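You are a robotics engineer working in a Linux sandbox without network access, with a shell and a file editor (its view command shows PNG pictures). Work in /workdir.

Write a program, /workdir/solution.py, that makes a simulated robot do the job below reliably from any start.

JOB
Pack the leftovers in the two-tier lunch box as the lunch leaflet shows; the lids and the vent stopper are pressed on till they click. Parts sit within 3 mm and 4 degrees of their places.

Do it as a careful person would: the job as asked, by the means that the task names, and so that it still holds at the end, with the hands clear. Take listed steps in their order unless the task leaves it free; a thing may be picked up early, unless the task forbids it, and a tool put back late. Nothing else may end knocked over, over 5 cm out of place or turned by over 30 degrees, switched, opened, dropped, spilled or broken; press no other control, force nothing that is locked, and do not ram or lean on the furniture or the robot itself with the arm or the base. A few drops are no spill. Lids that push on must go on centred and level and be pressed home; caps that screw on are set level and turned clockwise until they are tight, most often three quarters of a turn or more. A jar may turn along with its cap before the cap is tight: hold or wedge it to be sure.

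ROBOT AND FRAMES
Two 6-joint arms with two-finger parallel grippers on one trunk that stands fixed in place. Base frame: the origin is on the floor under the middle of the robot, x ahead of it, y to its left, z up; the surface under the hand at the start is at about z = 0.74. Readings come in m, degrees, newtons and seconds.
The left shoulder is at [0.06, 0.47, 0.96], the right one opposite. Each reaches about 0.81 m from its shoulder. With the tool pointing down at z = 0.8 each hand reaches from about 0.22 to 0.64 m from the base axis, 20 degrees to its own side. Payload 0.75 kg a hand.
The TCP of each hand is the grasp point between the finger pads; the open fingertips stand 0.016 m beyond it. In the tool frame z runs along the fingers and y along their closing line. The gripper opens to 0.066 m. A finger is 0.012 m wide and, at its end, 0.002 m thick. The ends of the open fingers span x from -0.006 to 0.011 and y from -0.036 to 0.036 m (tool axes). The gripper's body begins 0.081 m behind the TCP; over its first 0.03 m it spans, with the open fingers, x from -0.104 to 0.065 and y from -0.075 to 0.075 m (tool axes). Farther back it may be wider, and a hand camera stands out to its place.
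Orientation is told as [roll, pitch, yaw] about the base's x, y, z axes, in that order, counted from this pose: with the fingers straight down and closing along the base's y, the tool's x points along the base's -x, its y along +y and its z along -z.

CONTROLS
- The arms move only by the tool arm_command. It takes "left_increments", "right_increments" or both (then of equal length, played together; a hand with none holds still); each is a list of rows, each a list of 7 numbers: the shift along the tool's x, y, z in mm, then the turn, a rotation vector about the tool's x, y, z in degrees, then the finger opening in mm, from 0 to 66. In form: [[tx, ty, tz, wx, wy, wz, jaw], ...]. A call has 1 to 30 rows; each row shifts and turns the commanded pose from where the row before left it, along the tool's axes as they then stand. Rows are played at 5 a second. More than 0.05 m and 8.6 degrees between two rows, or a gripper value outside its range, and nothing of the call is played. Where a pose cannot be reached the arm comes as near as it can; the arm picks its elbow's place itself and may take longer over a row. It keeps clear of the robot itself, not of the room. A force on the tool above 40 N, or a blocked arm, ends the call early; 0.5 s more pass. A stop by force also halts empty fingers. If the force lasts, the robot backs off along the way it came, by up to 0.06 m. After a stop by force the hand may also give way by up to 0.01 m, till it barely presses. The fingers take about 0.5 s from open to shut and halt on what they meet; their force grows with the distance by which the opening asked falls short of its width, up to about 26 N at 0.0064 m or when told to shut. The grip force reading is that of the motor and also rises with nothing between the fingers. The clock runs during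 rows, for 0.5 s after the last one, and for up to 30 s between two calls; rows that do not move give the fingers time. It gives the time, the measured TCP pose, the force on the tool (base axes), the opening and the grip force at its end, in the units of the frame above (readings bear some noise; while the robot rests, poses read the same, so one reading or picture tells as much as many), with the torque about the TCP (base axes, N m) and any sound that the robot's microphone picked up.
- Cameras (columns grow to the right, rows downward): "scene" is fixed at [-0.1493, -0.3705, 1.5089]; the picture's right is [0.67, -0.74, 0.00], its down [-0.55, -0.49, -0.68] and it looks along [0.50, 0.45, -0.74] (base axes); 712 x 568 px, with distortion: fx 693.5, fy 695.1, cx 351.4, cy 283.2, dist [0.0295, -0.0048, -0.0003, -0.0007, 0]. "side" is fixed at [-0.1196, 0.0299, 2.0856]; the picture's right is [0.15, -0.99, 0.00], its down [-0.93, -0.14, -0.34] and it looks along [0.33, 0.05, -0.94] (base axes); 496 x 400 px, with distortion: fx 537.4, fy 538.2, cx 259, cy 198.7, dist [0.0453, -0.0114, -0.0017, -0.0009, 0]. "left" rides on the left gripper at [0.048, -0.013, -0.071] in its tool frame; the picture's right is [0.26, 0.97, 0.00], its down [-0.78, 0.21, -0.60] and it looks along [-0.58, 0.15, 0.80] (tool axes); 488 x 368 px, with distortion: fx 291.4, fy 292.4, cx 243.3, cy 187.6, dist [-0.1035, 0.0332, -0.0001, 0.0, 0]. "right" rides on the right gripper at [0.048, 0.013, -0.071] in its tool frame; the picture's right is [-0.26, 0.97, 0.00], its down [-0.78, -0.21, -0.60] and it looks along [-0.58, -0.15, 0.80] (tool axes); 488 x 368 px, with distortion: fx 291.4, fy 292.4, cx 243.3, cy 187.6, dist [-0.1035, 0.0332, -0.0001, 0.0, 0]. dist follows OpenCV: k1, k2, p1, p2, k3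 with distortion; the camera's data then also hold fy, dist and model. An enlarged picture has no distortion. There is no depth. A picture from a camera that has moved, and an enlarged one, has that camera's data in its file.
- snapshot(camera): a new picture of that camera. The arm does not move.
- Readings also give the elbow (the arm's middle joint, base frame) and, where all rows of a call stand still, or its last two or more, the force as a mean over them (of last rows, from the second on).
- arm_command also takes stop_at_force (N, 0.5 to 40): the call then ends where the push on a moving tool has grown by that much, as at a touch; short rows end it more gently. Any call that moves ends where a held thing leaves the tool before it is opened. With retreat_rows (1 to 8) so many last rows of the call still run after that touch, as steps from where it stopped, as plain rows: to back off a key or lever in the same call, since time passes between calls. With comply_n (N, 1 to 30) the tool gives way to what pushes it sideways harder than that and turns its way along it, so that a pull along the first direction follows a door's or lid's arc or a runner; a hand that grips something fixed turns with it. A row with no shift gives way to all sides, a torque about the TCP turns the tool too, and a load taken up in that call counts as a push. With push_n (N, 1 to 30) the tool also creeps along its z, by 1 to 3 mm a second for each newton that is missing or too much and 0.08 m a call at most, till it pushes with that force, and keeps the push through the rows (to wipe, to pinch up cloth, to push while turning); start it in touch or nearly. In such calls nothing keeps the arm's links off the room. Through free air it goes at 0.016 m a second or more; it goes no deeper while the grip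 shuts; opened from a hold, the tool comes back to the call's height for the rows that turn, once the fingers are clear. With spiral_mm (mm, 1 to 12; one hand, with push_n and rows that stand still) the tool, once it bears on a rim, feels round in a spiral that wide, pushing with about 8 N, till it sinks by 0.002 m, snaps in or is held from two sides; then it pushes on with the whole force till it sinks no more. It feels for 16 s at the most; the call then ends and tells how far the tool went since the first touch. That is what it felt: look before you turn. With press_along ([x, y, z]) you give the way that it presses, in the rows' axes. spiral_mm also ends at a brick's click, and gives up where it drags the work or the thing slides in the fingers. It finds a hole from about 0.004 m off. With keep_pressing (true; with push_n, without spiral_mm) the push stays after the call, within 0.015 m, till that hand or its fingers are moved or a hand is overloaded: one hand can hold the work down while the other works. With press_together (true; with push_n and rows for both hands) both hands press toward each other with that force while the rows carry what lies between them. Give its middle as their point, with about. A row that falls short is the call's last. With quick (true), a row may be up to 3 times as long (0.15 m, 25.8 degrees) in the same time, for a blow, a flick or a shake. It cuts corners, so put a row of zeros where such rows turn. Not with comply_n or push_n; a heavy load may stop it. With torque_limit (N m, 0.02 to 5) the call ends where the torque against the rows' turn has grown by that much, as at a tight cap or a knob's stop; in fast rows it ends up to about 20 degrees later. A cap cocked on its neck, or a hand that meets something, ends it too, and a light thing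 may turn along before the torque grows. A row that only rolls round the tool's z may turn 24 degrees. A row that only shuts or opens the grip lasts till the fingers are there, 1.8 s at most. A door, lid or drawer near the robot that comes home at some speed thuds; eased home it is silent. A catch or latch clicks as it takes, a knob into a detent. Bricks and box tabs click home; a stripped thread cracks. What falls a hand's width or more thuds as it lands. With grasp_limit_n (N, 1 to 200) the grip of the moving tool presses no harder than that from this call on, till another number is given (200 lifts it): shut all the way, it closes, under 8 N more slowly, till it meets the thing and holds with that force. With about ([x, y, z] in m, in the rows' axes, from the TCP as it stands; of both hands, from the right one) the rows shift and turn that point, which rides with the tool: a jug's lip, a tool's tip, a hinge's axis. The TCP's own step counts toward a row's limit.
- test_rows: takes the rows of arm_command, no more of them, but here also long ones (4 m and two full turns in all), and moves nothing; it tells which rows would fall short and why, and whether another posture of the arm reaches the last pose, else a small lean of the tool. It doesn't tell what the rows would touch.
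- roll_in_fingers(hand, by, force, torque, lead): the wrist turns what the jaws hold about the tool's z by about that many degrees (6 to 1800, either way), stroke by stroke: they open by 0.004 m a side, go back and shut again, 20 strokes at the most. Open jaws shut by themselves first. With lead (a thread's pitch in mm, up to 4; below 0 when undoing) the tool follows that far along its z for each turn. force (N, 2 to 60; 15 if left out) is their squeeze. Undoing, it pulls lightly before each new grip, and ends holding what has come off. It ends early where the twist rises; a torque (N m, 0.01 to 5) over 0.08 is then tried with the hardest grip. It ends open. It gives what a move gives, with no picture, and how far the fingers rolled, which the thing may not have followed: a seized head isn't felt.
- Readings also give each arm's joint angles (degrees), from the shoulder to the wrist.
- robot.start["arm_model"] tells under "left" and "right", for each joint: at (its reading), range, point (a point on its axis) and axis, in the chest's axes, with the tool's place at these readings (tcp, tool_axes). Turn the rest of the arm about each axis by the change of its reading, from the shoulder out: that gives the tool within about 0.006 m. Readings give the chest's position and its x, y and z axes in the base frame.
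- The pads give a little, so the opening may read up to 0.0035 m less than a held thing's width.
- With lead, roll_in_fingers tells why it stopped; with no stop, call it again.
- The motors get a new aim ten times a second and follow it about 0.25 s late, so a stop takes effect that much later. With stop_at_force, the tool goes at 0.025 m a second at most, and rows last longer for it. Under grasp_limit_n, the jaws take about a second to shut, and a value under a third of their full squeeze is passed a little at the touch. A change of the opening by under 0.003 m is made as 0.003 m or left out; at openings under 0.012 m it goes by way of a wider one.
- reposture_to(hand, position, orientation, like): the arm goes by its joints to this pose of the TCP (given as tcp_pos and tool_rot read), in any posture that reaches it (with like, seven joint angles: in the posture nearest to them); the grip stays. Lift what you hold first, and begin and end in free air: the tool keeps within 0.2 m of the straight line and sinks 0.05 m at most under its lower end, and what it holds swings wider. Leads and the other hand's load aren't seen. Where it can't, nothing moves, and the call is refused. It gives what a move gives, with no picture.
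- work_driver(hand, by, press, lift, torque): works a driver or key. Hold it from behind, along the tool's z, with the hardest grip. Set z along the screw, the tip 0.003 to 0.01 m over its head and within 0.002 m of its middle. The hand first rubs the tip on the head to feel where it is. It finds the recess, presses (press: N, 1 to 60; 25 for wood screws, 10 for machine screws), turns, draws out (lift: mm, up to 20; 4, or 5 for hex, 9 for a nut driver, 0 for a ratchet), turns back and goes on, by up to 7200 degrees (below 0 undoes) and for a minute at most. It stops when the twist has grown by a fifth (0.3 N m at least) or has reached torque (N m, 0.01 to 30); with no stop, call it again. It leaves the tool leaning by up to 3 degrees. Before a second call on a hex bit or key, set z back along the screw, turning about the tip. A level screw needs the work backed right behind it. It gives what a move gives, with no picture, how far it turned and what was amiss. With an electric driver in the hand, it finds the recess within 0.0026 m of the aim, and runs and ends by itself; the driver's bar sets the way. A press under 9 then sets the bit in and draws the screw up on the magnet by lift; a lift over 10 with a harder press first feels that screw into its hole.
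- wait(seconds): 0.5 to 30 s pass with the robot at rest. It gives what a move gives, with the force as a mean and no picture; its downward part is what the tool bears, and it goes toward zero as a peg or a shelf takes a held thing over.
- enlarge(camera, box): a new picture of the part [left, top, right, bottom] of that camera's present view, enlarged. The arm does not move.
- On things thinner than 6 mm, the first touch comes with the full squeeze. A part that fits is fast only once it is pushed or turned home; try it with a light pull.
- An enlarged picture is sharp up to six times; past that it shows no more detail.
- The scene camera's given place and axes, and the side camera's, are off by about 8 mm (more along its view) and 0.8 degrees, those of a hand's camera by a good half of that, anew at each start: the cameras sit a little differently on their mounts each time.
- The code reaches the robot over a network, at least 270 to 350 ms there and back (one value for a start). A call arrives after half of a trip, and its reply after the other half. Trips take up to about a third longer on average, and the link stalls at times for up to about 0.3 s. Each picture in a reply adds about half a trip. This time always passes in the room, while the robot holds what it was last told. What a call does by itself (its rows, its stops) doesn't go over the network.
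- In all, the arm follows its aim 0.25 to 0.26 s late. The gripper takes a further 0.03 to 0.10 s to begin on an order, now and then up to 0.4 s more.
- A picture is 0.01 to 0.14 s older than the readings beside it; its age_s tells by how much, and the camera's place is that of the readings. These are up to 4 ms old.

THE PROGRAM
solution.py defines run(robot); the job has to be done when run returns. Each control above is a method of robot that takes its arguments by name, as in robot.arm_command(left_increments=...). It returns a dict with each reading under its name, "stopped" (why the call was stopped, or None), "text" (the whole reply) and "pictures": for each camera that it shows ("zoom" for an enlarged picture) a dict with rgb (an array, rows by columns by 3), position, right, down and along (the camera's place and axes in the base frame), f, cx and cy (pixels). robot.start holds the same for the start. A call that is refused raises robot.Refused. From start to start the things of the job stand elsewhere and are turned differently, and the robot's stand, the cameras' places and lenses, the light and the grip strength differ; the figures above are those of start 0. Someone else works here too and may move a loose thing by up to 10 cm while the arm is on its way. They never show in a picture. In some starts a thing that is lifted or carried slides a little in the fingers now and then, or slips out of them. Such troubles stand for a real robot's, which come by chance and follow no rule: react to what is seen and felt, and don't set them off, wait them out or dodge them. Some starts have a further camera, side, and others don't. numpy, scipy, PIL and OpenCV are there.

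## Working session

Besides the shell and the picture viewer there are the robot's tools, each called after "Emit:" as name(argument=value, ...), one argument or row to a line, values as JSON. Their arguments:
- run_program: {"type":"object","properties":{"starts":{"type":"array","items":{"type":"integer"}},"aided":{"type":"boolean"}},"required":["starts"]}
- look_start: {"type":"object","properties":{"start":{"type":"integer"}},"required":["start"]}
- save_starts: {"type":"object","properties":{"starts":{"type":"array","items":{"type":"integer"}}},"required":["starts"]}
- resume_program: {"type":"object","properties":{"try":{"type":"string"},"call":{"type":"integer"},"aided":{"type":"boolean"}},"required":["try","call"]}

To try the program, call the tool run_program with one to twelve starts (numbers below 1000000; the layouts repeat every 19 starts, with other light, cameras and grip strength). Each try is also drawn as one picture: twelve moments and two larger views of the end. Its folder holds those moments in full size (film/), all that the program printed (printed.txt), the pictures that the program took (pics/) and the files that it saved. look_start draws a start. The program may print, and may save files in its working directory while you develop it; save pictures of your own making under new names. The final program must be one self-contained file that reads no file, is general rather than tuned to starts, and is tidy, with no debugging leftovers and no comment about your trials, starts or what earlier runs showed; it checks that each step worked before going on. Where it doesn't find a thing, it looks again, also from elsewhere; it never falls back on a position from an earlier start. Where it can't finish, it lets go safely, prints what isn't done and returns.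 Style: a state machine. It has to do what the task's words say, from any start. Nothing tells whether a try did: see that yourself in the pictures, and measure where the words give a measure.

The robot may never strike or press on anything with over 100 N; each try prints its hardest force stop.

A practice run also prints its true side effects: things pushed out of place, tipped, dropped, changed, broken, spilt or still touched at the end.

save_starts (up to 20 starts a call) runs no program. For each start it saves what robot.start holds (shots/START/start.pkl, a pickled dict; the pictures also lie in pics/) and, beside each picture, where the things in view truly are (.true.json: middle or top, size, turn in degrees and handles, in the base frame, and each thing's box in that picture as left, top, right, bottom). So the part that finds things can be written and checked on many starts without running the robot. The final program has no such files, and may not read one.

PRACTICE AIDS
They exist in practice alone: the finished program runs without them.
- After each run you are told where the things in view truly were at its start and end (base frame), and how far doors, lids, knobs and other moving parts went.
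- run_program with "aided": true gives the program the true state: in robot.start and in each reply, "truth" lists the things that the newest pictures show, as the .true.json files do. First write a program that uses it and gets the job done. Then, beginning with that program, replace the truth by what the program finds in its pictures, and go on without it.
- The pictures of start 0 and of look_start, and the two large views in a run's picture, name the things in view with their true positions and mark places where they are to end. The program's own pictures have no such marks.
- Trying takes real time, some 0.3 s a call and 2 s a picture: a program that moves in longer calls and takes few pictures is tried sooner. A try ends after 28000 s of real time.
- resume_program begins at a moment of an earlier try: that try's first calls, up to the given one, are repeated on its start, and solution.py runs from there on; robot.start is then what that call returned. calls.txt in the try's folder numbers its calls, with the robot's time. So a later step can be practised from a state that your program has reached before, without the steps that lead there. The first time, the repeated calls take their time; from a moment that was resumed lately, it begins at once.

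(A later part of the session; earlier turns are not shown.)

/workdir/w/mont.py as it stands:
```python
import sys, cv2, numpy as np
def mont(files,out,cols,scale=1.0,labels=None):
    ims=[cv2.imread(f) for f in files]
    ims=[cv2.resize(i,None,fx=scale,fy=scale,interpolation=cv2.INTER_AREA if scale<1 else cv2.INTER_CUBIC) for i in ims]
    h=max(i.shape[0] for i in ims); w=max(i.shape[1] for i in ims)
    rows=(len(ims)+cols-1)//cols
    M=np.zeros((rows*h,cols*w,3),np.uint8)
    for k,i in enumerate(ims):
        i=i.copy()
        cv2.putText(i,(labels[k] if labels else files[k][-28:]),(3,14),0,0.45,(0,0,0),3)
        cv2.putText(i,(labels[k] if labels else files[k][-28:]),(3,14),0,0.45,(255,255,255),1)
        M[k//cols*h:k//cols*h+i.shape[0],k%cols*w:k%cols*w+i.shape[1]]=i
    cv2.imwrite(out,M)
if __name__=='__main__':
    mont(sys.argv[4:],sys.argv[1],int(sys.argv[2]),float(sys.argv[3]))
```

Emit:
run_program(
  starts=[1036,1037,1038,1039,1040,1041,1042,1043,1044,1045],
)

```text
start 1036: the program ran to its end; ended at 2693 s after 1396 calls; force stops 0; side effects: none; picture: runs/036_start1036/film.png
truly, at the start (base frame, m): lower lunch box tier middle [0.398, 0.13, 0.767], turned -90.0 degrees; upper lunch box tier middle [0.476, 0.37, 0.771], turned -90.0 degrees; divider middle [0.32, 0.513, 0.762], turned -90.0 degrees; leftover chicken piece middle [0.27, -0.056, 0.755], turned -93.0 degrees; leftover spinach clump middle [0.342, -0.037, 0.752], turned -88.0 degrees; rice ball middle [0.346, -0.171, 0.76], turned -88.0 degrees; sauce pot middle [0.433, -0.016, 0.757], turned 123.0 degrees; fluted cup middle [0.661, -0.142, 0.751], turned -27.0 degrees; small plum middle [0.503, -0.178, 0.759], turned -88.0 degrees; divider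 middle [0.476, 0.513, 0.762], turned -90.0 degrees; leftover chicken piece middle [0.273, -0.161, 0.755], turned -83.0 degrees; leftover spinach clump middle [0.335, -0.093, 0.752], turned 19.0 degrees; rice ball middle [0.348, -0.241, 0.76], turned -8.0 degrees; sauce pot middle [0.413, -0.104, 0.757], turned -42.0 degrees; fluted cup middle [0.501, -0.108, 0.755], turned -88.0 degrees; small plum middle [0.486, -0.254, 0.759], turned 79.0 degrees
truly, at the end (base frame, m): lower lunch box tier middle [0.397, 0.131, 0.767], turned -90.0 degrees; upper lunch box tier middle [0.397, 0.131, 0.815], turned -90.0 degrees; divider middle [0.397, 0.131, 0.762], turned -90.0 degrees; leftover chicken piece middle [0.429, 0.181, 0.755], turned -90.0 degrees; leftover spinach clump middle [0.428, 0.179, 0.774], turned -122.0 degrees; rice ball middle [0.428, 0.081, 0.76], turned 37.0 degrees; sauce pot middle [0.428, 0.182, 0.811], turned 158.0 degrees; fluted cup middle [0.366, 0.081, 0.809], turned 95.0 degrees; small plum middle [0.429, 0.08, 0.817], turned -12.0 degrees; divider middle [0.396, 0.131, 0.816], turned -90.0 degrees; leftover chicken piece middle [0.365, 0.182, 0.755], turned -91.0 degrees; leftover spinach clump middle [0.366, 0.182, 0.774], turned -35.0 degrees; rice ball middle [0.366, 0.081, 0.76], turned 112.0 degrees; sauce pot middle [0.366, 0.182, 0.811], turned 14.0 degrees; fluted cup middle [0.428, 0.08, 0.809], turned -147.0 degrees; small plum middle [0.367, 0.081, 0.817], turned 65.0 degrees
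The lunch box is packed.

start 1037: the program ran to its end; ended at 3457 s after 1631 calls; force stops 0; side effects: none; picture: runs/036_start1037/film.png
truly, at the start (base frame, m): lower lunch box tier middle [0.473, 0.085, 0.767], turned -96.0 degrees; upper lunch box tier middle [0.526, 0.32, 0.771], turned -90.0 degrees; divider middle [0.37, 0.463, 0.762], turned -90.0 degrees; leftover chicken piece middle [0.333, -0.105, 0.755], turned -95.0 degrees; leftover spinach clump middle [0.406, -0.088, 0.752], turned -90.0 degrees; rice ball middle [0.406, -0.222, 0.76], turned -90.0 degrees; sauce pot middle [0.462, -0.081, 0.757], turned -33.0 degrees; fluted cup middle [0.637, -0.203, 0.751], turned 77.0 degrees; small plum middle [0.563, -0.234, 0.759], turned -90.0 degrees; divider middle [0.526, 0.463, 0.762], turned -90.0 degrees; leftover chicken piece middle [0.333, -0.21, 0.755], turned -85.0 degrees; leftover spinach clump middle [0.406, -0.156, 0.752], turned -10.0 degrees; rice ball middle [0.406, -0.292, 0.76], turned -10.0 degrees; sauce pot middle [0.484, -0.156, 0.757], turned -90.0 degrees; fluted cup middle [0.563, -0.164, 0.755], turned -90.0 degrees; small plum middle [0.569, -0.318, 0.759], turned -134.0 degrees
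truly, at the end (base frame, m): lower lunch box tier middle [0.473, 0.083, 0.767], turned -95.0 degrees; upper lunch box tier middle [0.473, 0.084, 0.815], turned -95.0 degrees; divider middle [0.473, 0.083, 0.816], turned -95.0 degrees; leftover chicken piece middle [0.509, 0.131, 0.755], turned -95.0 degrees; leftover spinach clump middle [0.509, 0.131, 0.774], turned -65.0 degrees; rice ball middle [0.5, 0.03, 0.76], turned -50.0 degrees; sauce pot middle [0.507, 0.132, 0.811], turned 169.0 degrees; fluted cup middle [0.437, 0.035, 0.809], turned 173.0 degrees; small plum middle [0.498, 0.029, 0.817], turned -116.0 degrees; divider middle [0.472, 0.084, 0.762], turned -95.0 degrees; leftover chicken piece middle [0.447, 0.137, 0.755], turned -97.0 degrees; leftover spinach clump middle [0.446, 0.136, 0.774], turned -158.0 degrees; rice ball middle [0.436, 0.036, 0.76], turned 56.0 degrees; sauce pot middle [0.446, 0.137, 0.811], turned -50.0 degrees; fluted cup middle [0.498, 0.029, 0.809], turned -26.0 degrees; small plum middle [0.437, 0.035, 0.817], turned -122.0 degrees
The lunch box is packed.

start 1038: the program ran to its end; ended at 2223 s after 1157 calls; force stops 0; side effects: none; picture: runs/036_start1038/film.png
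truly, at the start (base frame, m): lower lunch box tier middle [0.387, 0.004, 0.767], turned 174.0 degrees; upper lunch box tier middle [0.426, 0.27, 0.771], turned -90.0 degrees; divider middle [0.27, 0.413, 0.762], turned -90.0 degrees; leftover chicken piece middle [0.233, -0.155, 0.755], turned -95.0 degrees; leftover spinach clump middle [0.306, -0.138, 0.752], turned -90.0 degrees; rice ball middle [0.306, -0.272, 0.76], turned -90.0 degrees; sauce pot middle [0.384, -0.138, 0.757], turned -90.0 degrees; fluted cup middle [0.561, -0.263, 0.751], turned -179.0 degrees; small plum middle [0.463, -0.284, 0.759], turned -90.0 degrees; divider middle [0.426, 0.413, 0.762], turned -90.0 degrees; leftover chicken piece middle [0.233, -0.26, 0.755], turned -85.0 degrees; leftover spinach clump middle [0.306, -0.206, 0.752], turned -10.0 degrees; rice ball middle [0.306, -0.342, 0.76], turned -10.0 degrees; sauce pot middle [0.384, -0.206, 0.757], turned -90.0 degrees; fluted cup middle [0.463, -0.214, 0.755], turned -90.0 degrees; small plum middle [0.463, -0.346, 0.759], turned -90.0 degrees
truly, at the end (base frame, m): lower lunch box tier middle [0.417, 0.071, 0.767], turned 174.0 degrees; upper lunch box tier middle [0.417, 0.071, 0.815], turned -6.0 degrees; divider middle [0.418, 0.071, 0.816], turned 174.0 degrees; leftover chicken piece middle [0.362, 0.045, 0.755], turned -5.0 degrees; leftover spinach clump middle [0.362, 0.045, 0.774], turned -48.0 degrees; rice ball middle [0.466, 0.035, 0.76], turned -49.0 degrees; sauce pot middle [0.362, 0.046, 0.811], turned -68.0 degrees; fluted cup middle [0.47, 0.097, 0.809], turned -36.0 degrees; small plum middle [0.465, 0.035, 0.817], turned 128.0 degrees; divider middle [0.417, 0.07, 0.762], turned 174.0 degrees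; leftover chicken piece middle [0.369, 0.106, 0.755], turned -7.0 degrees; leftover spinach clump middle [0.369, 0.106, 0.774], turned -25.0 degrees; rice ball middle [0.47, 0.096, 0.76], turned 154.0 degrees; sauce pot middle [0.37, 0.108, 0.811], turned -26.0 degrees; fluted cup middle [0.465, 0.035, 0.809], turned -50.0 degrees; small plum middle [0.47, 0.097, 0.817], turned -17.0 degrees
The lunch box is packed.

start 1039: the program ran to its end; ended at 2829 s after 1509 calls; force stops 0; side effects: none; picture: runs/036_start1039/film.png
truly, at the start (base frame, m): lower lunch box tier middle [0.362, 0.131, 0.767], turned 89.0 degrees; upper lunch box tier middle [0.426, 0.37, 0.771], turned -90.0 degrees; divider middle [0.27, 0.513, 0.762], turned -90.0 degrees; leftover chicken piece middle [0.233, -0.055, 0.755], turned -95.0 degrees; leftover spinach clump middle [0.306, -0.038, 0.752], turned -90.0 degrees; rice ball middle [0.306, -0.172, 0.76], turned -90.0 degrees; sauce pot middle [0.384, -0.038, 0.757], turned -90.0 degrees; fluted cup middle [0.463, -0.04, 0.755], turned -90.0 degrees; small plum middle [0.463, -0.184, 0.759], turned -90.0 degrees; divider middle [0.426, 0.513, 0.762], turned -90.0 degrees; leftover chicken piece middle [0.233, -0.16, 0.755], turned -85.0 degrees; leftover spinach clump middle [0.299, -0.117, 0.752], turned 5.0 degrees; rice ball middle [0.306, -0.242, 0.76], turned -10.0 degrees; sauce pot middle [0.384, -0.106, 0.757], turned -90.0 degrees; fluted cup middle [0.571, -0.104, 0.751], turned 145.0 degrees; small plum middle [0.463, -0.246, 0.759], turned -90.0 degrees
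truly, at the end (base frame, m): lower lunch box tier middle [0.361, 0.131, 0.767], turned 89.0 degrees; upper lunch box tier middle [0.361, 0.131, 0.815], turned -91.0 degrees; divider middle [0.361, 0.131, 0.816], turned -91.0 degrees; leftover chicken piece middle [0.395, 0.181, 0.755], turned -89.0 degrees; leftover spinach clump middle [0.395, 0.182, 0.774], turned 1.0 degrees; rice ball middle [0.391, 0.079, 0.76], turned 30.0 degrees; sauce pot middle [0.394, 0.181, 0.811], turned -98.0 degrees; fluted cup middle [0.391, 0.078, 0.809], turned -164.0 degrees; small plum middle [0.39, 0.078, 0.817], turned -93.0 degrees; divider middle [0.361, 0.131, 0.762], turned -91.0 degrees; leftover chicken piece middle [0.331, 0.182, 0.755], turned -91.0 degrees; leftover spinach clump middle [0.331, 0.181, 0.774], turned -38.0 degrees; rice ball middle [0.328, 0.081, 0.76], turned 111.0 degrees; sauce pot middle [0.331, 0.182, 0.811], turned -78.0 degrees; fluted cup middle [0.329, 0.08, 0.809], turned 44.0 degrees; small plum middle [0.329, 0.081, 0.817], turned -20.0 degrees
The lunch box is packed.

start 1040: the program ran to its end; ended at 2395 s after 1275 calls; force stops 0; side effects: none; picture: runs/036_start1040/film.png
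truly, at the start (base frame, m): lower lunch box tier middle [0.363, -0.001, 0.767], turned 174.0 degrees; upper lunch box tier middle [0.426, 0.27, 0.771], turned -90.0 degrees; divider middle [0.27, 0.413, 0.762], turned -90.0 degrees; leftover chicken piece middle [0.233, -0.155, 0.755], turned -95.0 degrees; leftover spinach clump middle [0.333, -0.142, 0.752], turned 95.0 degrees; rice ball middle [0.294, -0.261, 0.76], turned -2.0 degrees; sauce pot middle [0.394, -0.138, 0.757], turned -99.0 degrees; fluted cup middle [0.463, -0.14, 0.755], turned -90.0 degrees; small plum middle [0.441, -0.291, 0.759], turned 51.0 degrees; divider middle [0.426, 0.413, 0.762], turned -90.0 degrees; leftover chicken piece middle [0.233, -0.26, 0.755], turned -85.0 degrees; leftover spinach clump middle [0.306, -0.206, 0.752], turned -10.0 degrees; rice ball middle [0.311, -0.331, 0.76], turned 156.0 degrees; sauce pot middle [0.384, -0.206, 0.757], turned -90.0 degrees; fluted cup middle [0.567, -0.289, 0.751], turned 38.0 degrees; small plum middle [0.439, -0.344, 0.759], turned 11.0 degrees
truly, at the end (base frame, m): lower lunch box tier middle [0.365, 0.003, 0.767], turned 174.0 degrees; upper lunch box tier middle [0.365, 0.003, 0.815], turned -6.0 degrees; divider middle [0.365, 0.004, 0.816], turned 174.0 degrees; leftover chicken piece middle [0.318, 0.038, 0.755], turned -6.0 degrees; leftover spinach clump middle [0.32, 0.038, 0.774], turned 12.0 degrees; rice ball middle [0.419, 0.029, 0.76], turned 60.0 degrees; sauce pot middle [0.318, 0.04, 0.811], turned -52.0 degrees; fluted cup middle [0.421, 0.028, 0.809], turned -59.0 degrees; small plum middle [0.421, 0.029, 0.817], turned 82.0 degrees; divider middle [0.365, 0.004, 0.762], turned 174.0 degrees; leftover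 chicken piece middle [0.313, -0.024, 0.755], turned -5.0 degrees; leftover spinach clump middle [0.314, -0.023, 0.774], turned -63.0 degrees; rice ball middle [0.413, -0.034, 0.76], turned -145.0 degrees; sauce pot middle [0.312, -0.023, 0.811], turned -68.0 degrees; fluted cup middle [0.414, -0.033, 0.809], turned 88.0 degrees; small plum middle [0.414, -0.033, 0.817], turned -160.0 degrees
The lunch box is packed.

start 1041: the program ran to its end; ended at 2012 s after 963 calls; force stops 0; side effects: none; picture: runs/036_start1041/film.png
truly, at the start (base frame, m): lower lunch box tier middle [0.323, 0.037, 0.767], turned -86.0 degrees; upper lunch box tier middle [0.426, 0.27, 0.771], turned -90.0 degrees; divider middle [0.27, 0.413, 0.762], turned -90.0 degrees; leftover chicken piece middle [0.233, -0.155, 0.755], turned -95.0 degrees; leftover spinach clump middle [0.306, -0.138, 0.752], turned -90.0 degrees; rice ball middle [0.306, -0.272, 0.76], turned -90.0 degrees; sauce pot middle [0.384, -0.138, 0.757], turned -90.0 degrees; fluted cup middle [0.463, -0.14, 0.755], turned -90.0 degrees; small plum middle [0.463, -0.284, 0.759], turned -90.0 degrees; divider middle [0.426, 0.413, 0.762], turned -90.0 degrees; leftover chicken piece middle [0.233, -0.26, 0.755], turned -85.0 degrees; leftover spinach clump middle [0.322, -0.19, 0.752], turned -38.0 degrees; rice ball middle [0.319, -0.359, 0.76], turned 59.0 degrees; sauce pot middle [0.384, -0.206, 0.757], turned -90.0 degrees; fluted cup middle [0.463, -0.214, 0.755], turned -90.0 degrees; small plum middle [0.463, -0.346, 0.759], turned -90.0 degrees
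truly, at the end (base frame, m): lower lunch box tier middle [0.263, 0.029, 0.767], turned -85.0 degrees; upper lunch box tier middle [0.264, 0.028, 0.815], turned -85.0 degrees; divider middle [0.262, 0.029, 0.762], turned -85.0 degrees; leftover chicken piece middle [0.289, 0.083, 0.755], turned -85.0 degrees; leftover spinach clump middle [0.29, 0.083, 0.774], turned -9.0 degrees; rice ball middle [0.298, -0.02, 0.76], turned -129.0 degrees; sauce pot middle [0.291, 0.083, 0.811], turned 87.0 degrees; fluted cup middle [0.298, -0.02, 0.809], turned -136.0 degrees; small plum middle [0.297, -0.02, 0.817], turned -70.0 degrees; divider middle [0.264, 0.029, 0.816], turned -85.0 degrees; leftover chicken piece middle [0.228, 0.077, 0.755], turned -87.0 degrees; leftover spinach clump middle [0.228, 0.076, 0.774], turned -129.0 degrees; rice ball middle [0.236, -0.025, 0.76], turned -139.0 degrees; sauce pot middle [0.228, 0.077, 0.811], turned -116.0 degrees; fluted cup middle [0.236, -0.025, 0.809], turned -103.0 degrees; small plum middle [0.236, -0.025, 0.817], turned -41.0 degrees
The lunch box is packed.

start 1042: the program ran to its end; ended at 2291 s after 1127 calls; force stops 0; side effects: none; picture: runs/036_start1042/film.png
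truly, at the start (base frame, m): lower lunch box tier middle [0.428, 0.175, 0.767], turned -160.0 degrees; upper lunch box tier middle [0.476, 0.42, 0.771], turned -90.0 degrees; divider middle [0.32, 0.563, 0.762], turned -90.0 degrees; leftover chicken piece middle [0.283, -0.005, 0.755], turned -95.0 degrees; leftover spinach clump middle [0.356, 0.012, 0.752], turned -90.0 degrees; rice ball middle [0.356, -0.122, 0.76], turned -90.0 degrees; sauce pot middle [0.413, 0.011, 0.757], turned 39.0 degrees; fluted cup middle [0.61, -0.102, 0.751], turned 4.0 degrees; small plum middle [0.513, -0.134, 0.759], turned -90.0 degrees; divider middle [0.476, 0.563, 0.762], turned -90.0 degrees; leftover chicken piece middle [0.283, -0.11, 0.755], turned -85.0 degrees; leftover spinach clump middle [0.356, -0.056, 0.752], turned -10.0 degrees; rice ball middle [0.353, -0.208, 0.76], turned -151.0 degrees; sauce pot middle [0.434, -0.056, 0.757], turned -90.0 degrees; fluted cup middle [0.5, -0.05, 0.755], turned -90.0 degrees; small plum middle [0.521, -0.213, 0.759], turned -123.0 degrees
truly, at the end (base frame, m): lower lunch box tier middle [0.428, 0.176, 0.767], turned -159.0 degrees; upper lunch box tier middle [0.427, 0.176, 0.815], turned 21.0 degrees; divider middle [0.428, 0.176, 0.762], turned -159.0 degrees; leftover chicken piece middle [0.392, 0.128, 0.755], turned 21.0 degrees; leftover spinach clump middle [0.393, 0.129, 0.774], turned -26.0 degrees; rice ball middle [0.487, 0.165, 0.76], turned -73.0 degrees; sauce pot middle [0.39, 0.129, 0.811], turned 49.0 degrees; fluted cup middle [0.464, 0.223, 0.809], turned 22.0 degrees; small plum middle [0.487, 0.164, 0.817], turned 50.0 degrees; divider middle [0.428, 0.176, 0.816], turned -159.0 degrees; leftover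 chicken piece middle [0.369, 0.187, 0.755], turned 20.0 degrees; leftover spinach clump middle [0.37, 0.187, 0.774], turned 107.0 degrees; rice ball middle [0.465, 0.221, 0.76], turned -133.0 degrees; sauce pot middle [0.368, 0.187, 0.811], turned -104.0 degrees; fluted cup middle [0.487, 0.164, 0.809], turned -65.0 degrees; small plum middle [0.465, 0.223, 0.817], turned -36.0 degrees
The lunch box is packed.

start 1043: the program ran to its end; ended at 2274 s after 1130 calls; force stops 0; side effects: none; picture: runs/036_start1043/film.png
truly, at the start (base frame, m): lower lunch box tier middle [0.391, 0.123, 0.767], turned 84.0 degrees; upper lunch box tier middle [0.426, 0.37, 0.771], turned -90.0 degrees; divider middle [0.288, 0.501, 0.762], turned -85.0 degrees; leftover chicken piece middle [0.233, -0.055, 0.755], turned -95.0 degrees; leftover spinach clump middle [0.32, -0.035, 0.752], turned -3.0 degrees; rice ball middle [0.306, -0.172, 0.76], turned -90.0 degrees; sauce pot middle [0.384, -0.038, 0.757], turned -90.0 degrees; fluted cup middle [0.463, -0.04, 0.755], turned -90.0 degrees; small plum middle [0.463, -0.184, 0.759], turned -90.0 degrees; divider middle [0.426, 0.513, 0.762], turned -90.0 degrees; leftover chicken piece middle [0.233, -0.16, 0.755], turned -85.0 degrees; leftover spinach clump middle [0.306, -0.106, 0.752], turned -10.0 degrees; rice ball middle [0.306, -0.242, 0.76], turned -10.0 degrees; sauce pot middle [0.384, -0.106, 0.757], turned -90.0 degrees; fluted cup middle [0.554, -0.136, 0.751], turned -48.0 degrees; small plum middle [0.463, -0.246, 0.759], turned -90.0 degrees
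truly, at the end (base frame, m): lower lunch box tier middle [0.388, 0.125, 0.767], turned 85.0 degrees; upper lunch box tier middle [0.388, 0.124, 0.815], turned -95.0 degrees; divider middle [0.388, 0.125, 0.816], turned -94.0 degrees; leftover chicken piece middle [0.423, 0.173, 0.755], turned -95.0 degrees; leftover spinach clump middle [0.423, 0.173, 0.774], turned 70.0 degrees; rice ball middle [0.415, 0.071, 0.76], turned -51.0 degrees; sauce pot middle [0.354, 0.078, 0.757], turned -127.0 degrees; fluted cup middle [0.463, -0.04, 0.755], turned -90.0 degrees; small plum middle [0.463, -0.184, 0.759], turned -90.0 degrees; divider middle [0.388, 0.124, 0.762], turned -95.0 degrees; leftover chicken piece middle [0.361, 0.177, 0.755], turned -95.0 degrees; leftover spinach clump middle [0.361, 0.177, 0.774], turned -131.0 degrees; rice ball middle [0.308, -0.237, 0.76], turned -6.0 degrees; sauce pot middle [0.422, 0.173, 0.811], turned 40.0 degrees; fluted cup middle [0.554, -0.136, 0.751], turned -48.0 degrees; small plum middle [0.463, -0.246, 0.759], turned -90.0 degrees
Not done: sauce pot, pot lid, closed pot, pot lid, closed pot, fluted cup, fluted cup, plum, plum, lid, vent stopper

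start 1044: the program ran to its end; ended at 2650 s after 1260 calls; force stops 0; side effects: none; picture: runs/036_start1044/film.png
truly, at the start (base frame, m): lower lunch box tier middle [0.329, 0.049, 0.767], turned 5.0 degrees; upper lunch box tier middle [0.476, 0.27, 0.771], turned -90.0 degrees; divider middle [0.32, 0.413, 0.762], turned -90.0 degrees; leftover chicken piece middle [0.273, -0.149, 0.755], turned -97.0 degrees; leftover spinach clump middle [0.347, -0.135, 0.752], turned -92.0 degrees; rice ball middle [0.343, -0.269, 0.76], turned -92.0 degrees; sauce pot middle [0.424, -0.116, 0.757], turned -68.0 degrees; fluted cup middle [0.499, -0.197, 0.755], turned 23.0 degrees; small plum middle [0.499, -0.285, 0.759], turned -92.0 degrees; divider middle [0.476, 0.413, 0.762], turned -90.0 degrees; leftover chicken piece middle [0.27, -0.254, 0.755], turned -87.0 degrees; leftover spinach clump middle [0.33, -0.207, 0.752], turned 75.0 degrees; rice ball middle [0.341, -0.339, 0.76], turned -12.0 degrees; sauce pot middle [0.423, -0.205, 0.757], turned -92.0 degrees; fluted cup middle [0.611, -0.311, 0.751], turned -142.0 degrees; small plum middle [0.497, -0.347, 0.759], turned -92.0 degrees
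truly, at the end (base frame, m): lower lunch box tier middle [0.332, 0.047, 0.767], turned 3.0 degrees; upper lunch box tier middle [0.331, 0.047, 0.815], turned 3.0 degrees; divider middle [0.332, 0.046, 0.762], turned -176.0 degrees; leftover chicken piece middle [0.282, 0.012, 0.755], turned 2.0 degrees; leftover spinach clump middle [0.283, 0.012, 0.774], turned -112.0 degrees; rice ball middle [0.385, 0.02, 0.76], turned -45.0 degrees; sauce pot middle [0.283, 0.013, 0.811], turned -24.0 degrees; fluted cup middle [0.385, 0.019, 0.809], turned 64.0 degrees; small plum middle [0.385, 0.02, 0.817], turned -55.0 degrees; divider middle [0.331, 0.046, 0.816], turned -177.0 degrees; leftover chicken piece middle [0.278, 0.074, 0.755], turned 3.0 degrees; leftover spinach clump middle [0.278, 0.074, 0.774], turned 156.0 degrees; rice ball middle [0.381, 0.082, 0.76], turned 23.0 degrees; sauce pot middle [0.279, 0.076, 0.811], turned -30.0 degrees; fluted cup middle [0.381, 0.081, 0.809], turned -124.0 degrees; small plum middle [0.379, 0.081, 0.817], turned -50.0 degrees
The lunch box is packed.

start 1045: the program ran to its end; ended at 2710 s after 1453 calls; force stops 0; side effects: none; picture: runs/036_start1045/film.png
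truly, at the start (base frame, m): lower lunch box tier middle [0.365, 0.129, 0.767], turned -92.0 degrees; upper lunch box tier middle [0.426, 0.37, 0.771], turned -90.0 degrees; divider middle [0.27, 0.513, 0.762], turned -90.0 degrees; leftover chicken piece middle [0.233, -0.055, 0.755], turned -95.0 degrees; leftover spinach clump middle [0.306, -0.038, 0.752], turned -90.0 degrees; rice ball middle [0.306, -0.172, 0.76], turned -90.0 degrees; sauce pot middle [0.384, -0.038, 0.757], turned -90.0 degrees; fluted cup middle [0.463, -0.04, 0.755], turned -90.0 degrees; small plum middle [0.446, -0.179, 0.759], turned 1.0 degrees; divider middle [0.426, 0.513, 0.762], turned -90.0 degrees; leftover chicken piece middle [0.233, -0.16, 0.755], turned -85.0 degrees; leftover spinach clump middle [0.306, -0.106, 0.752], turned -10.0 degrees; rice ball middle [0.294, -0.26, 0.76], turned 44.0 degrees; sauce pot middle [0.384, -0.106, 0.757], turned -90.0 degrees; fluted cup middle [0.565, -0.13, 0.751], turned -6.0 degrees; small plum middle [0.463, -0.246, 0.759], turned -90.0 degrees
truly, at the end (base frame, m): lower lunch box tier middle [0.364, 0.129, 0.767], turned -92.0 degrees; upper lunch box tier middle [0.364, 0.129, 0.815], turned -92.0 degrees; divider middle [0.364, 0.128, 0.816], turned -92.0 degrees; leftover chicken piece middle [0.397, 0.178, 0.755], turned -90.0 degrees; leftover spinach clump middle [0.397, 0.177, 0.774], turned -76.0 degrees; rice ball middle [0.393, 0.077, 0.76], turned 9.0 degrees; sauce pot middle [0.398, 0.178, 0.811], turned -79.0 degrees; fluted cup middle [0.393, 0.075, 0.809], turned -148.0 degrees; small plum middle [0.393, 0.075, 0.817], turned 41.0 degrees; divider middle [0.365, 0.129, 0.762], turned -92.0 degrees; leftover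 chicken piece middle [0.334, 0.182, 0.755], turned -93.0 degrees; leftover spinach clump middle [0.336, 0.181, 0.774], turned -80.0 degrees; rice ball middle [0.33, 0.079, 0.76], turned 142.0 degrees; sauce pot middle [0.335, 0.18, 0.811], turned -63.0 degrees; fluted cup middle [0.331, 0.078, 0.809], turned -86.0 degrees; lunch box lid middle [0.364, 0.129, 0.854], turned -92.0 degrees
The lunch box is packed.
```

```bash
cd /workdir && cat w/judge.py | head -40; python3 w/judge.py <<'EOF'
1036|L 397 131 -90|U 397 131 -90|d 397 131 -90|D 396 131 -90|c 429 181 -90|c 365 182 -91|s 428 179|s 366 182|r 428 81|r 366 81|p 428 182|p 366 182|u 366 81|u 428 80|m 429 80|m 367 81
1037|L 473 83 -95|U 473 84 -95|d 472 84 -95|D 473 83 -95|c 509 131 -95|c 447 137 -97|s 509 131|s 446 136|r 500 30|r 436 36|p 507 132|p 446 137|u 437 35|u 498 29|m 498 29|m 437 35
1038|L 417 71 174|U 417 71 -6|d 417 70 174|D 418 71 174|c 362 45 -5|c 369 106 -7|s 362 45|s 369 106|r 466 35|r 470 96|p 362 46|p 370 108|u 470 97|u 465 35|m 465 35|m 470 97
1039|L 361 131 89|U 361 131 -91|d 361 131 -91|D 361 131 -91|c 395 181 -89|c 331 182 -91|s 395 182|s 331 181|r 391 79|r 328 81|p 394 181|p 331 182|u 391 78|u 329 80|m 390 78|m 329 81
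1040|L 365 3 174|U 365 3 -6|d 365 4 174|D 365 4 174|c 318 38 -6|c 313 -24 -5|s 320 38|s 314 -23|r 419 29|r 413 -34|p 318 40|p 312 -23|u 421 28|u 414 -33|m 421 29|m 414 -33
1041|L 263 29 -85|U 264 28 -85|d 262 29 -85|D 264 29 -85|c 289 83 -85|c 228 77 -87|s 290 83|s 228 76|r 298 -20|r 236 -25|p 291 83|p 228 77|u 298 -20|u 236 -25|m 297 -20|m 236 -25
1042|L 428 176 -159|U 427 176 21|d 428 176 -159|D 428 176 -159|c 392 128 21|c 369 187 20|s 393 129|s 370 187|r 487 165|r 465 221|p 390 129|p 368 187|u 464 223|u 487 164|m 487 164|m 465 223
1044|L 332 47 3|U 331 47 3|d 332 46 -176|D 331 46 -177|c 282 12 2|c 278 74 3|s 283 12|s 278 74|r 385 20|r 381 82|p 283 13|p 279 76|u 385 19|u 381 81|m 385 20|m 379 81
1045|L 364 129 -92|U 364 129 -92|d 365 129 -92|D 364 128 -92|c 397 178 -90|c 334 182 -93|s 397 177|s 336 181|r 393 77|r 330 79|p 398 178|p 335 180|u 393 75|u 331 78|m 393 75|T 364 129 -92
EOF
cat src/50_survey.py; ls runs/036_start1043 runs/036_start1043/pics | head -30
```

```text
"""stdin: lines 'start | L x y yaw | U x y yaw | d x y yaw | c x y yaw | s x y | r .. | p | u | m | T x y yaw' (mm)"""
import sys,numpy as np
for line in sys.stdin:
    if '|' not in line: continue
    P=[p.split() for p in line.split('|')]; name=P[0][0]; B={p[0]:np.array(p[1:],float) for p in P[1:] if p[0] in 'LU'}; out=[]; worst=0
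    for p in P[1:]:
        k=p[0]; v=np.array(p[1:],float)
        if k=='L': continue
        b=B['U' if k in 'pumDT' else 'L']; a=np.radians(b[2]); R=np.array([[np.cos(a),np.sin(a)],[-np.sin(a),np.cos(a)]]); o=R@(v[:2]-b[:2])
        if k in 'csrpum': o=o-np.sign(o)*(51,31)
        d=np.hypot(*o); y=(v[2]-b[2]+45)%90-45 if len(v)>2 else 0; worst=max(worst,d)
        out.append('%s%.1f%s%s'%(k,d,'/%d'%y if abs(y)>1 else '','*' if d>2.5 or abs(y)>3 else ''))
    print(name,'worst %.1f:'%worst,*out)
1036 worst 3.0: U0.0 d0.0 D1.0 c1.4 c1.0 s3.0* s0.0 r1.0 r1.0 p0.0 p0.0 u1.0 u0.0 m1.0 m1.4
1037 worst 2.1: U1.0 d1.4 D1.0 c0.7 c0.7/-2 s0.7 s0.8 r0.8 r2.0 p1.3 p0.8 u1.1 u2.1 m2.1 m1.1
1038 worst 1.5: U0.0 d1.0 D1.0 c1.2 c1.3 s1.2 s1.3 r1.5 r1.1 p1.2 p1.0 u1.1 u0.5 m0.5 m1.1
1039 worst 2.2: U0.0 d0.0 D0.0 c2.2/2 c0.5 s2.2 s1.5 r0.5 r1.2 p1.2 p0.5 u1.5 u0.6 m1.8 m0.5
1040 worst 3.0: U0.0 d1.0 D1.0 c1.3 c2.5 s2.7* s3.0* r0.5 r1.0 p1.0 p1.1 u2.1 u1.5 m2.1 m1.5
1041 worst 2.3: U1.4 d1.0 D1.0 c0.7 c0.3/-2 s0.7 s1.2 r1.0 r0.7 p1.6 p1.1 u1.3 u1.6 m2.3 m1.6
1042 worst 2.3: U1.0 d0.0 D1.0 c0.9 c0.4 s1.5 s0.8 r0.4 r2.3 p0.5 p0.4 u0.5 u1.8 m1.8 m1.5
1044 worst 1.9: U1.0 d1.0 D1.0 c1.5 c1.9 s1.4 s1.9 r1.4 r1.4 p1.4 p0.9 u1.5 u0.8 m1.9 m1.4
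1045 worst 2.0: U0.0 d1.0 D1.0 c0.9/2 c1.2 s1.9 s1.2 r0.2 r1.2 p1.5 p1.1 u2.0 u1.1 m2.0 T0.0


# ---------------------------------------------------------------- calibration

TABLE_MIDDLE = np.array([0.45, 0.1, TABLE_Z + 3 * MM])
TABLE_RADIUS = 0.68


def calibrate_mount(arm, pictures):
    """Finds how the camera sits on the hand from the outline of the open fingers."""
    view = View(arm, dict(pictures[-1], rgb=np.max([picture["rgb"] for picture in pictures], 0)))
    fingers = Thing(Kind("fingers", "black", [finger(arm.gap, 1), finger(arm.gap, -1)]), arm.true_tool(view.q))
    firmness = 1 / np.r_[arm.ERROR_SPREAD[10:], 0.3] ** 2
    for depth in (0, -12 * MM, 12 * MM):
        arm.error[10:] = 0, 0, depth, 0, 0, 0
        for reach in (28, 24, 16, 10, 6, 4, 3, 3):
            sighting = Sighting(view, fingers, reach)
            for _ in range(3):
                miss, world, gradient = sighting.misses()
                moved = -np.c_[gradient, np.cross(world - view.camera[:3, 3], gradient)]
                jacobian = np.c_[moved @ np.kron(np.eye(2), view.camera[:3, :3]), np.ones(len(miss))]
                weight = 0.3 / ((reach / 6) ** 2 + 0.5 * miss ** 2)
                step = -np.linalg.solve(jacobian.T @ (jacobian * weight[:, None]) + np.diag(firmness),
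                                        jacobian.T @ (weight * miss) + firmness * np.r_[arm.error[10:], sighting.swell])
                arm.error[10:] += step[:6]
                sighting.swell += step[6]
        if sighting.agreeing() > 0.57 * sighting.visible:
            arm.expected[10:] = arm.error[10:]
            arm.spread[10:] = leeway(0.2, 0.3, 0.15, 0.1)
            return


def landmarks_in(view):
    """Sightings of the small things that cannot be mistaken, even with the camera's place in doubt."""
    found = []
    for kind in (POT_LID, PLUM, SPINACH, CUP):
        for where in patches([view], kind, np.eye(4), TABLE_MIDDLE, TABLE_RADIUS)[:3]:
            thing = Thing(kind, where)
            quality, seen = fit(thing, [view], leeway(10, 10), (8, 4, 3))
            if quality > 0.7 and seen > 0.6 and abs(thing.pose[2, 3] - TABLE_MIDDLE[2]) < 35 * MM:
                found.append(Sighting(view, thing, 3))
    return found


def rough_calibration(views):
    """Calibrates the arms view by view, matching the landmarks of each with those seen before."""
    beliefs, sightings = {}, []
    for view in views:
        fresh = landmarks_in(view)
        for s in fresh:
            ray = s.thing.pose[:3, 3] - view.camera[:3, 3]
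            s.thing.pose = shifted(s.thing.pose, ray * (TABLE_MIDDLE[2] - s.thing.pose[2, 3]) / ray[2])
        pairs = [(s, thing, (thing.pose - s.thing.pose)[:2, 3]) for s in fresh for thing in beliefs
                 if thing.kind is s.thing.kind and norm((thing.pose - s.thing.pose)[:2, 3]) < 55 * MM]
        votes = [[(s, thing) for s, thing, other in pairs if norm(other - shift) < 18 * MM]
                 for shift in sorted((pair[2] for pair in pairs), key=norm)]
        for s, thing in max(votes, key=len, default=[]):
            s.thing = thing
        for s in fresh:
            beliefs.setdefault(s.thing, Belief([s.thing], leeway(100, 2)))
        sightings += fresh
        for blur in (20, 5, 1.5):
            adjust(sightings, list(beliefs.values()), {s.view.arm for s in sightings}, blur, 2)
runs/036_start1043:
calls.txt
film
film.png
pics
printed.txt
solution.py

runs/036_start1043/pics:
000_left.json
000_left.png
000_right.json
000_right.png
000_scene.json
000_scene.png
000_side.json
000_side.png
005_zoom.json
005_zoom.png
007_zoom.json
007_zoom.png
010_zoom.json
010_zoom.png
012_zoom.json
012_zoom.png
015_zoom.json
015_zoom.png
019_zoom.json
019_zoom.png
023_zoom.json
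```

View /workdir/runs/036_start1043/film.png

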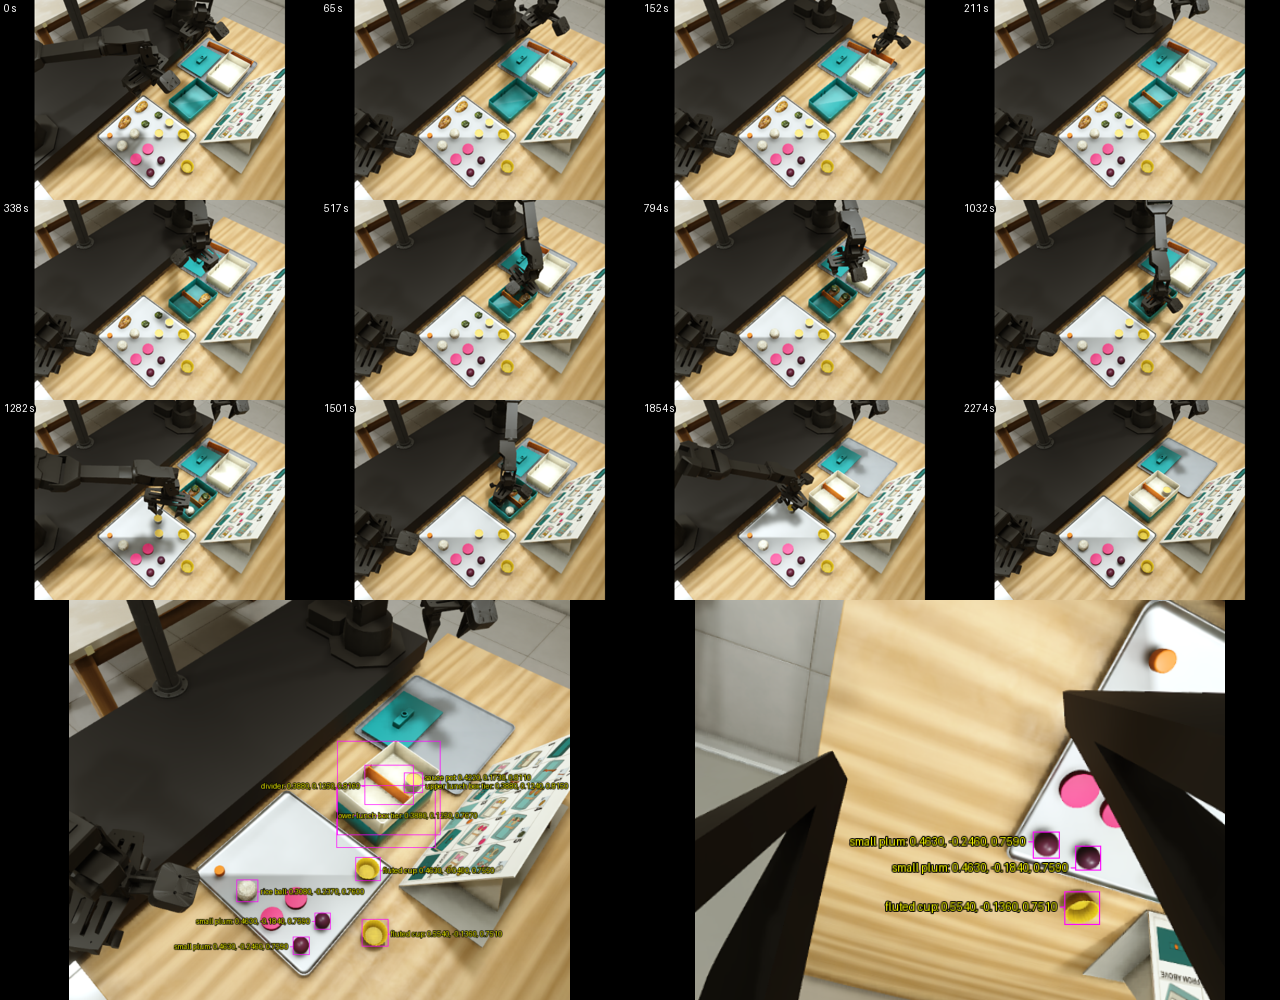

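```bash
cd /workdir && cat w/calls.py; grep -n "grasp_limit" runs/036_start1043/calls.txt | cut -c1-200 | sed -n 1,3p; head -30 runs/036_start1043/calls.txt | cut -c1-200
```

```text
"""python3 w/calls.py run first last [cols scale] -> montage of the pictures taken between two calls"""
import sys,glob; sys.path.insert(0,'w')
from mont import mont
run,a,b=sys.argv[1],int(sys.argv[2]),int(sys.argv[3])
E=[int(l.split()[0]) for l in open(run+'/calls.txt') if 'enlarge' in l]
P=sorted(glob.glob(run+'/pics/*_zoom.png'),key=lambda f:int(f.split('/')[-1].split('_')[0]))
S=[(n,f) for n,f in zip(E,P) if a<=n<=b]
mont([f for n,f in S],'w/m1.png',int(sys.argv[4]) if len(sys.argv)>4 else 4,float(sys.argv[5]) if len(sys.argv)>5 else .75,[str(n) for n,f in S])
print(len(E),len(P),len(S))
1 1.9 s reposture_to
2 3.9 s reposture_to
3 7.2 s arm_command
4 7.6 s enlarge
5 10.5 s arm_command
6 10.8 s enlarge
7 15.5 s arm_command
8 15.9 s enlarge
9 19.7 s arm_command
10 20.1 s enlarge
11 25.6 s arm_command
12 25.9 s enlarge
13 33.1 s arm_command
14 37.0 s arm_command
15 37.3 s enlarge
16 44.4 s arm_command
17 45.9 s arm_command
18 46.2 s enlarge
19 49.7 s arm_command
20 53.4 s arm_command
21 53.8 s enlarge
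22 57.0 s arm_command
23 57.4 s enlarge
24 60.4 s arm_command
25 60.8 s enlarge
26 64.7 s arm_command
27 65.0 s enlarge
28 71.5 s arm_command
29 71.9 s enlarge
30 78.4 s arm_command
```

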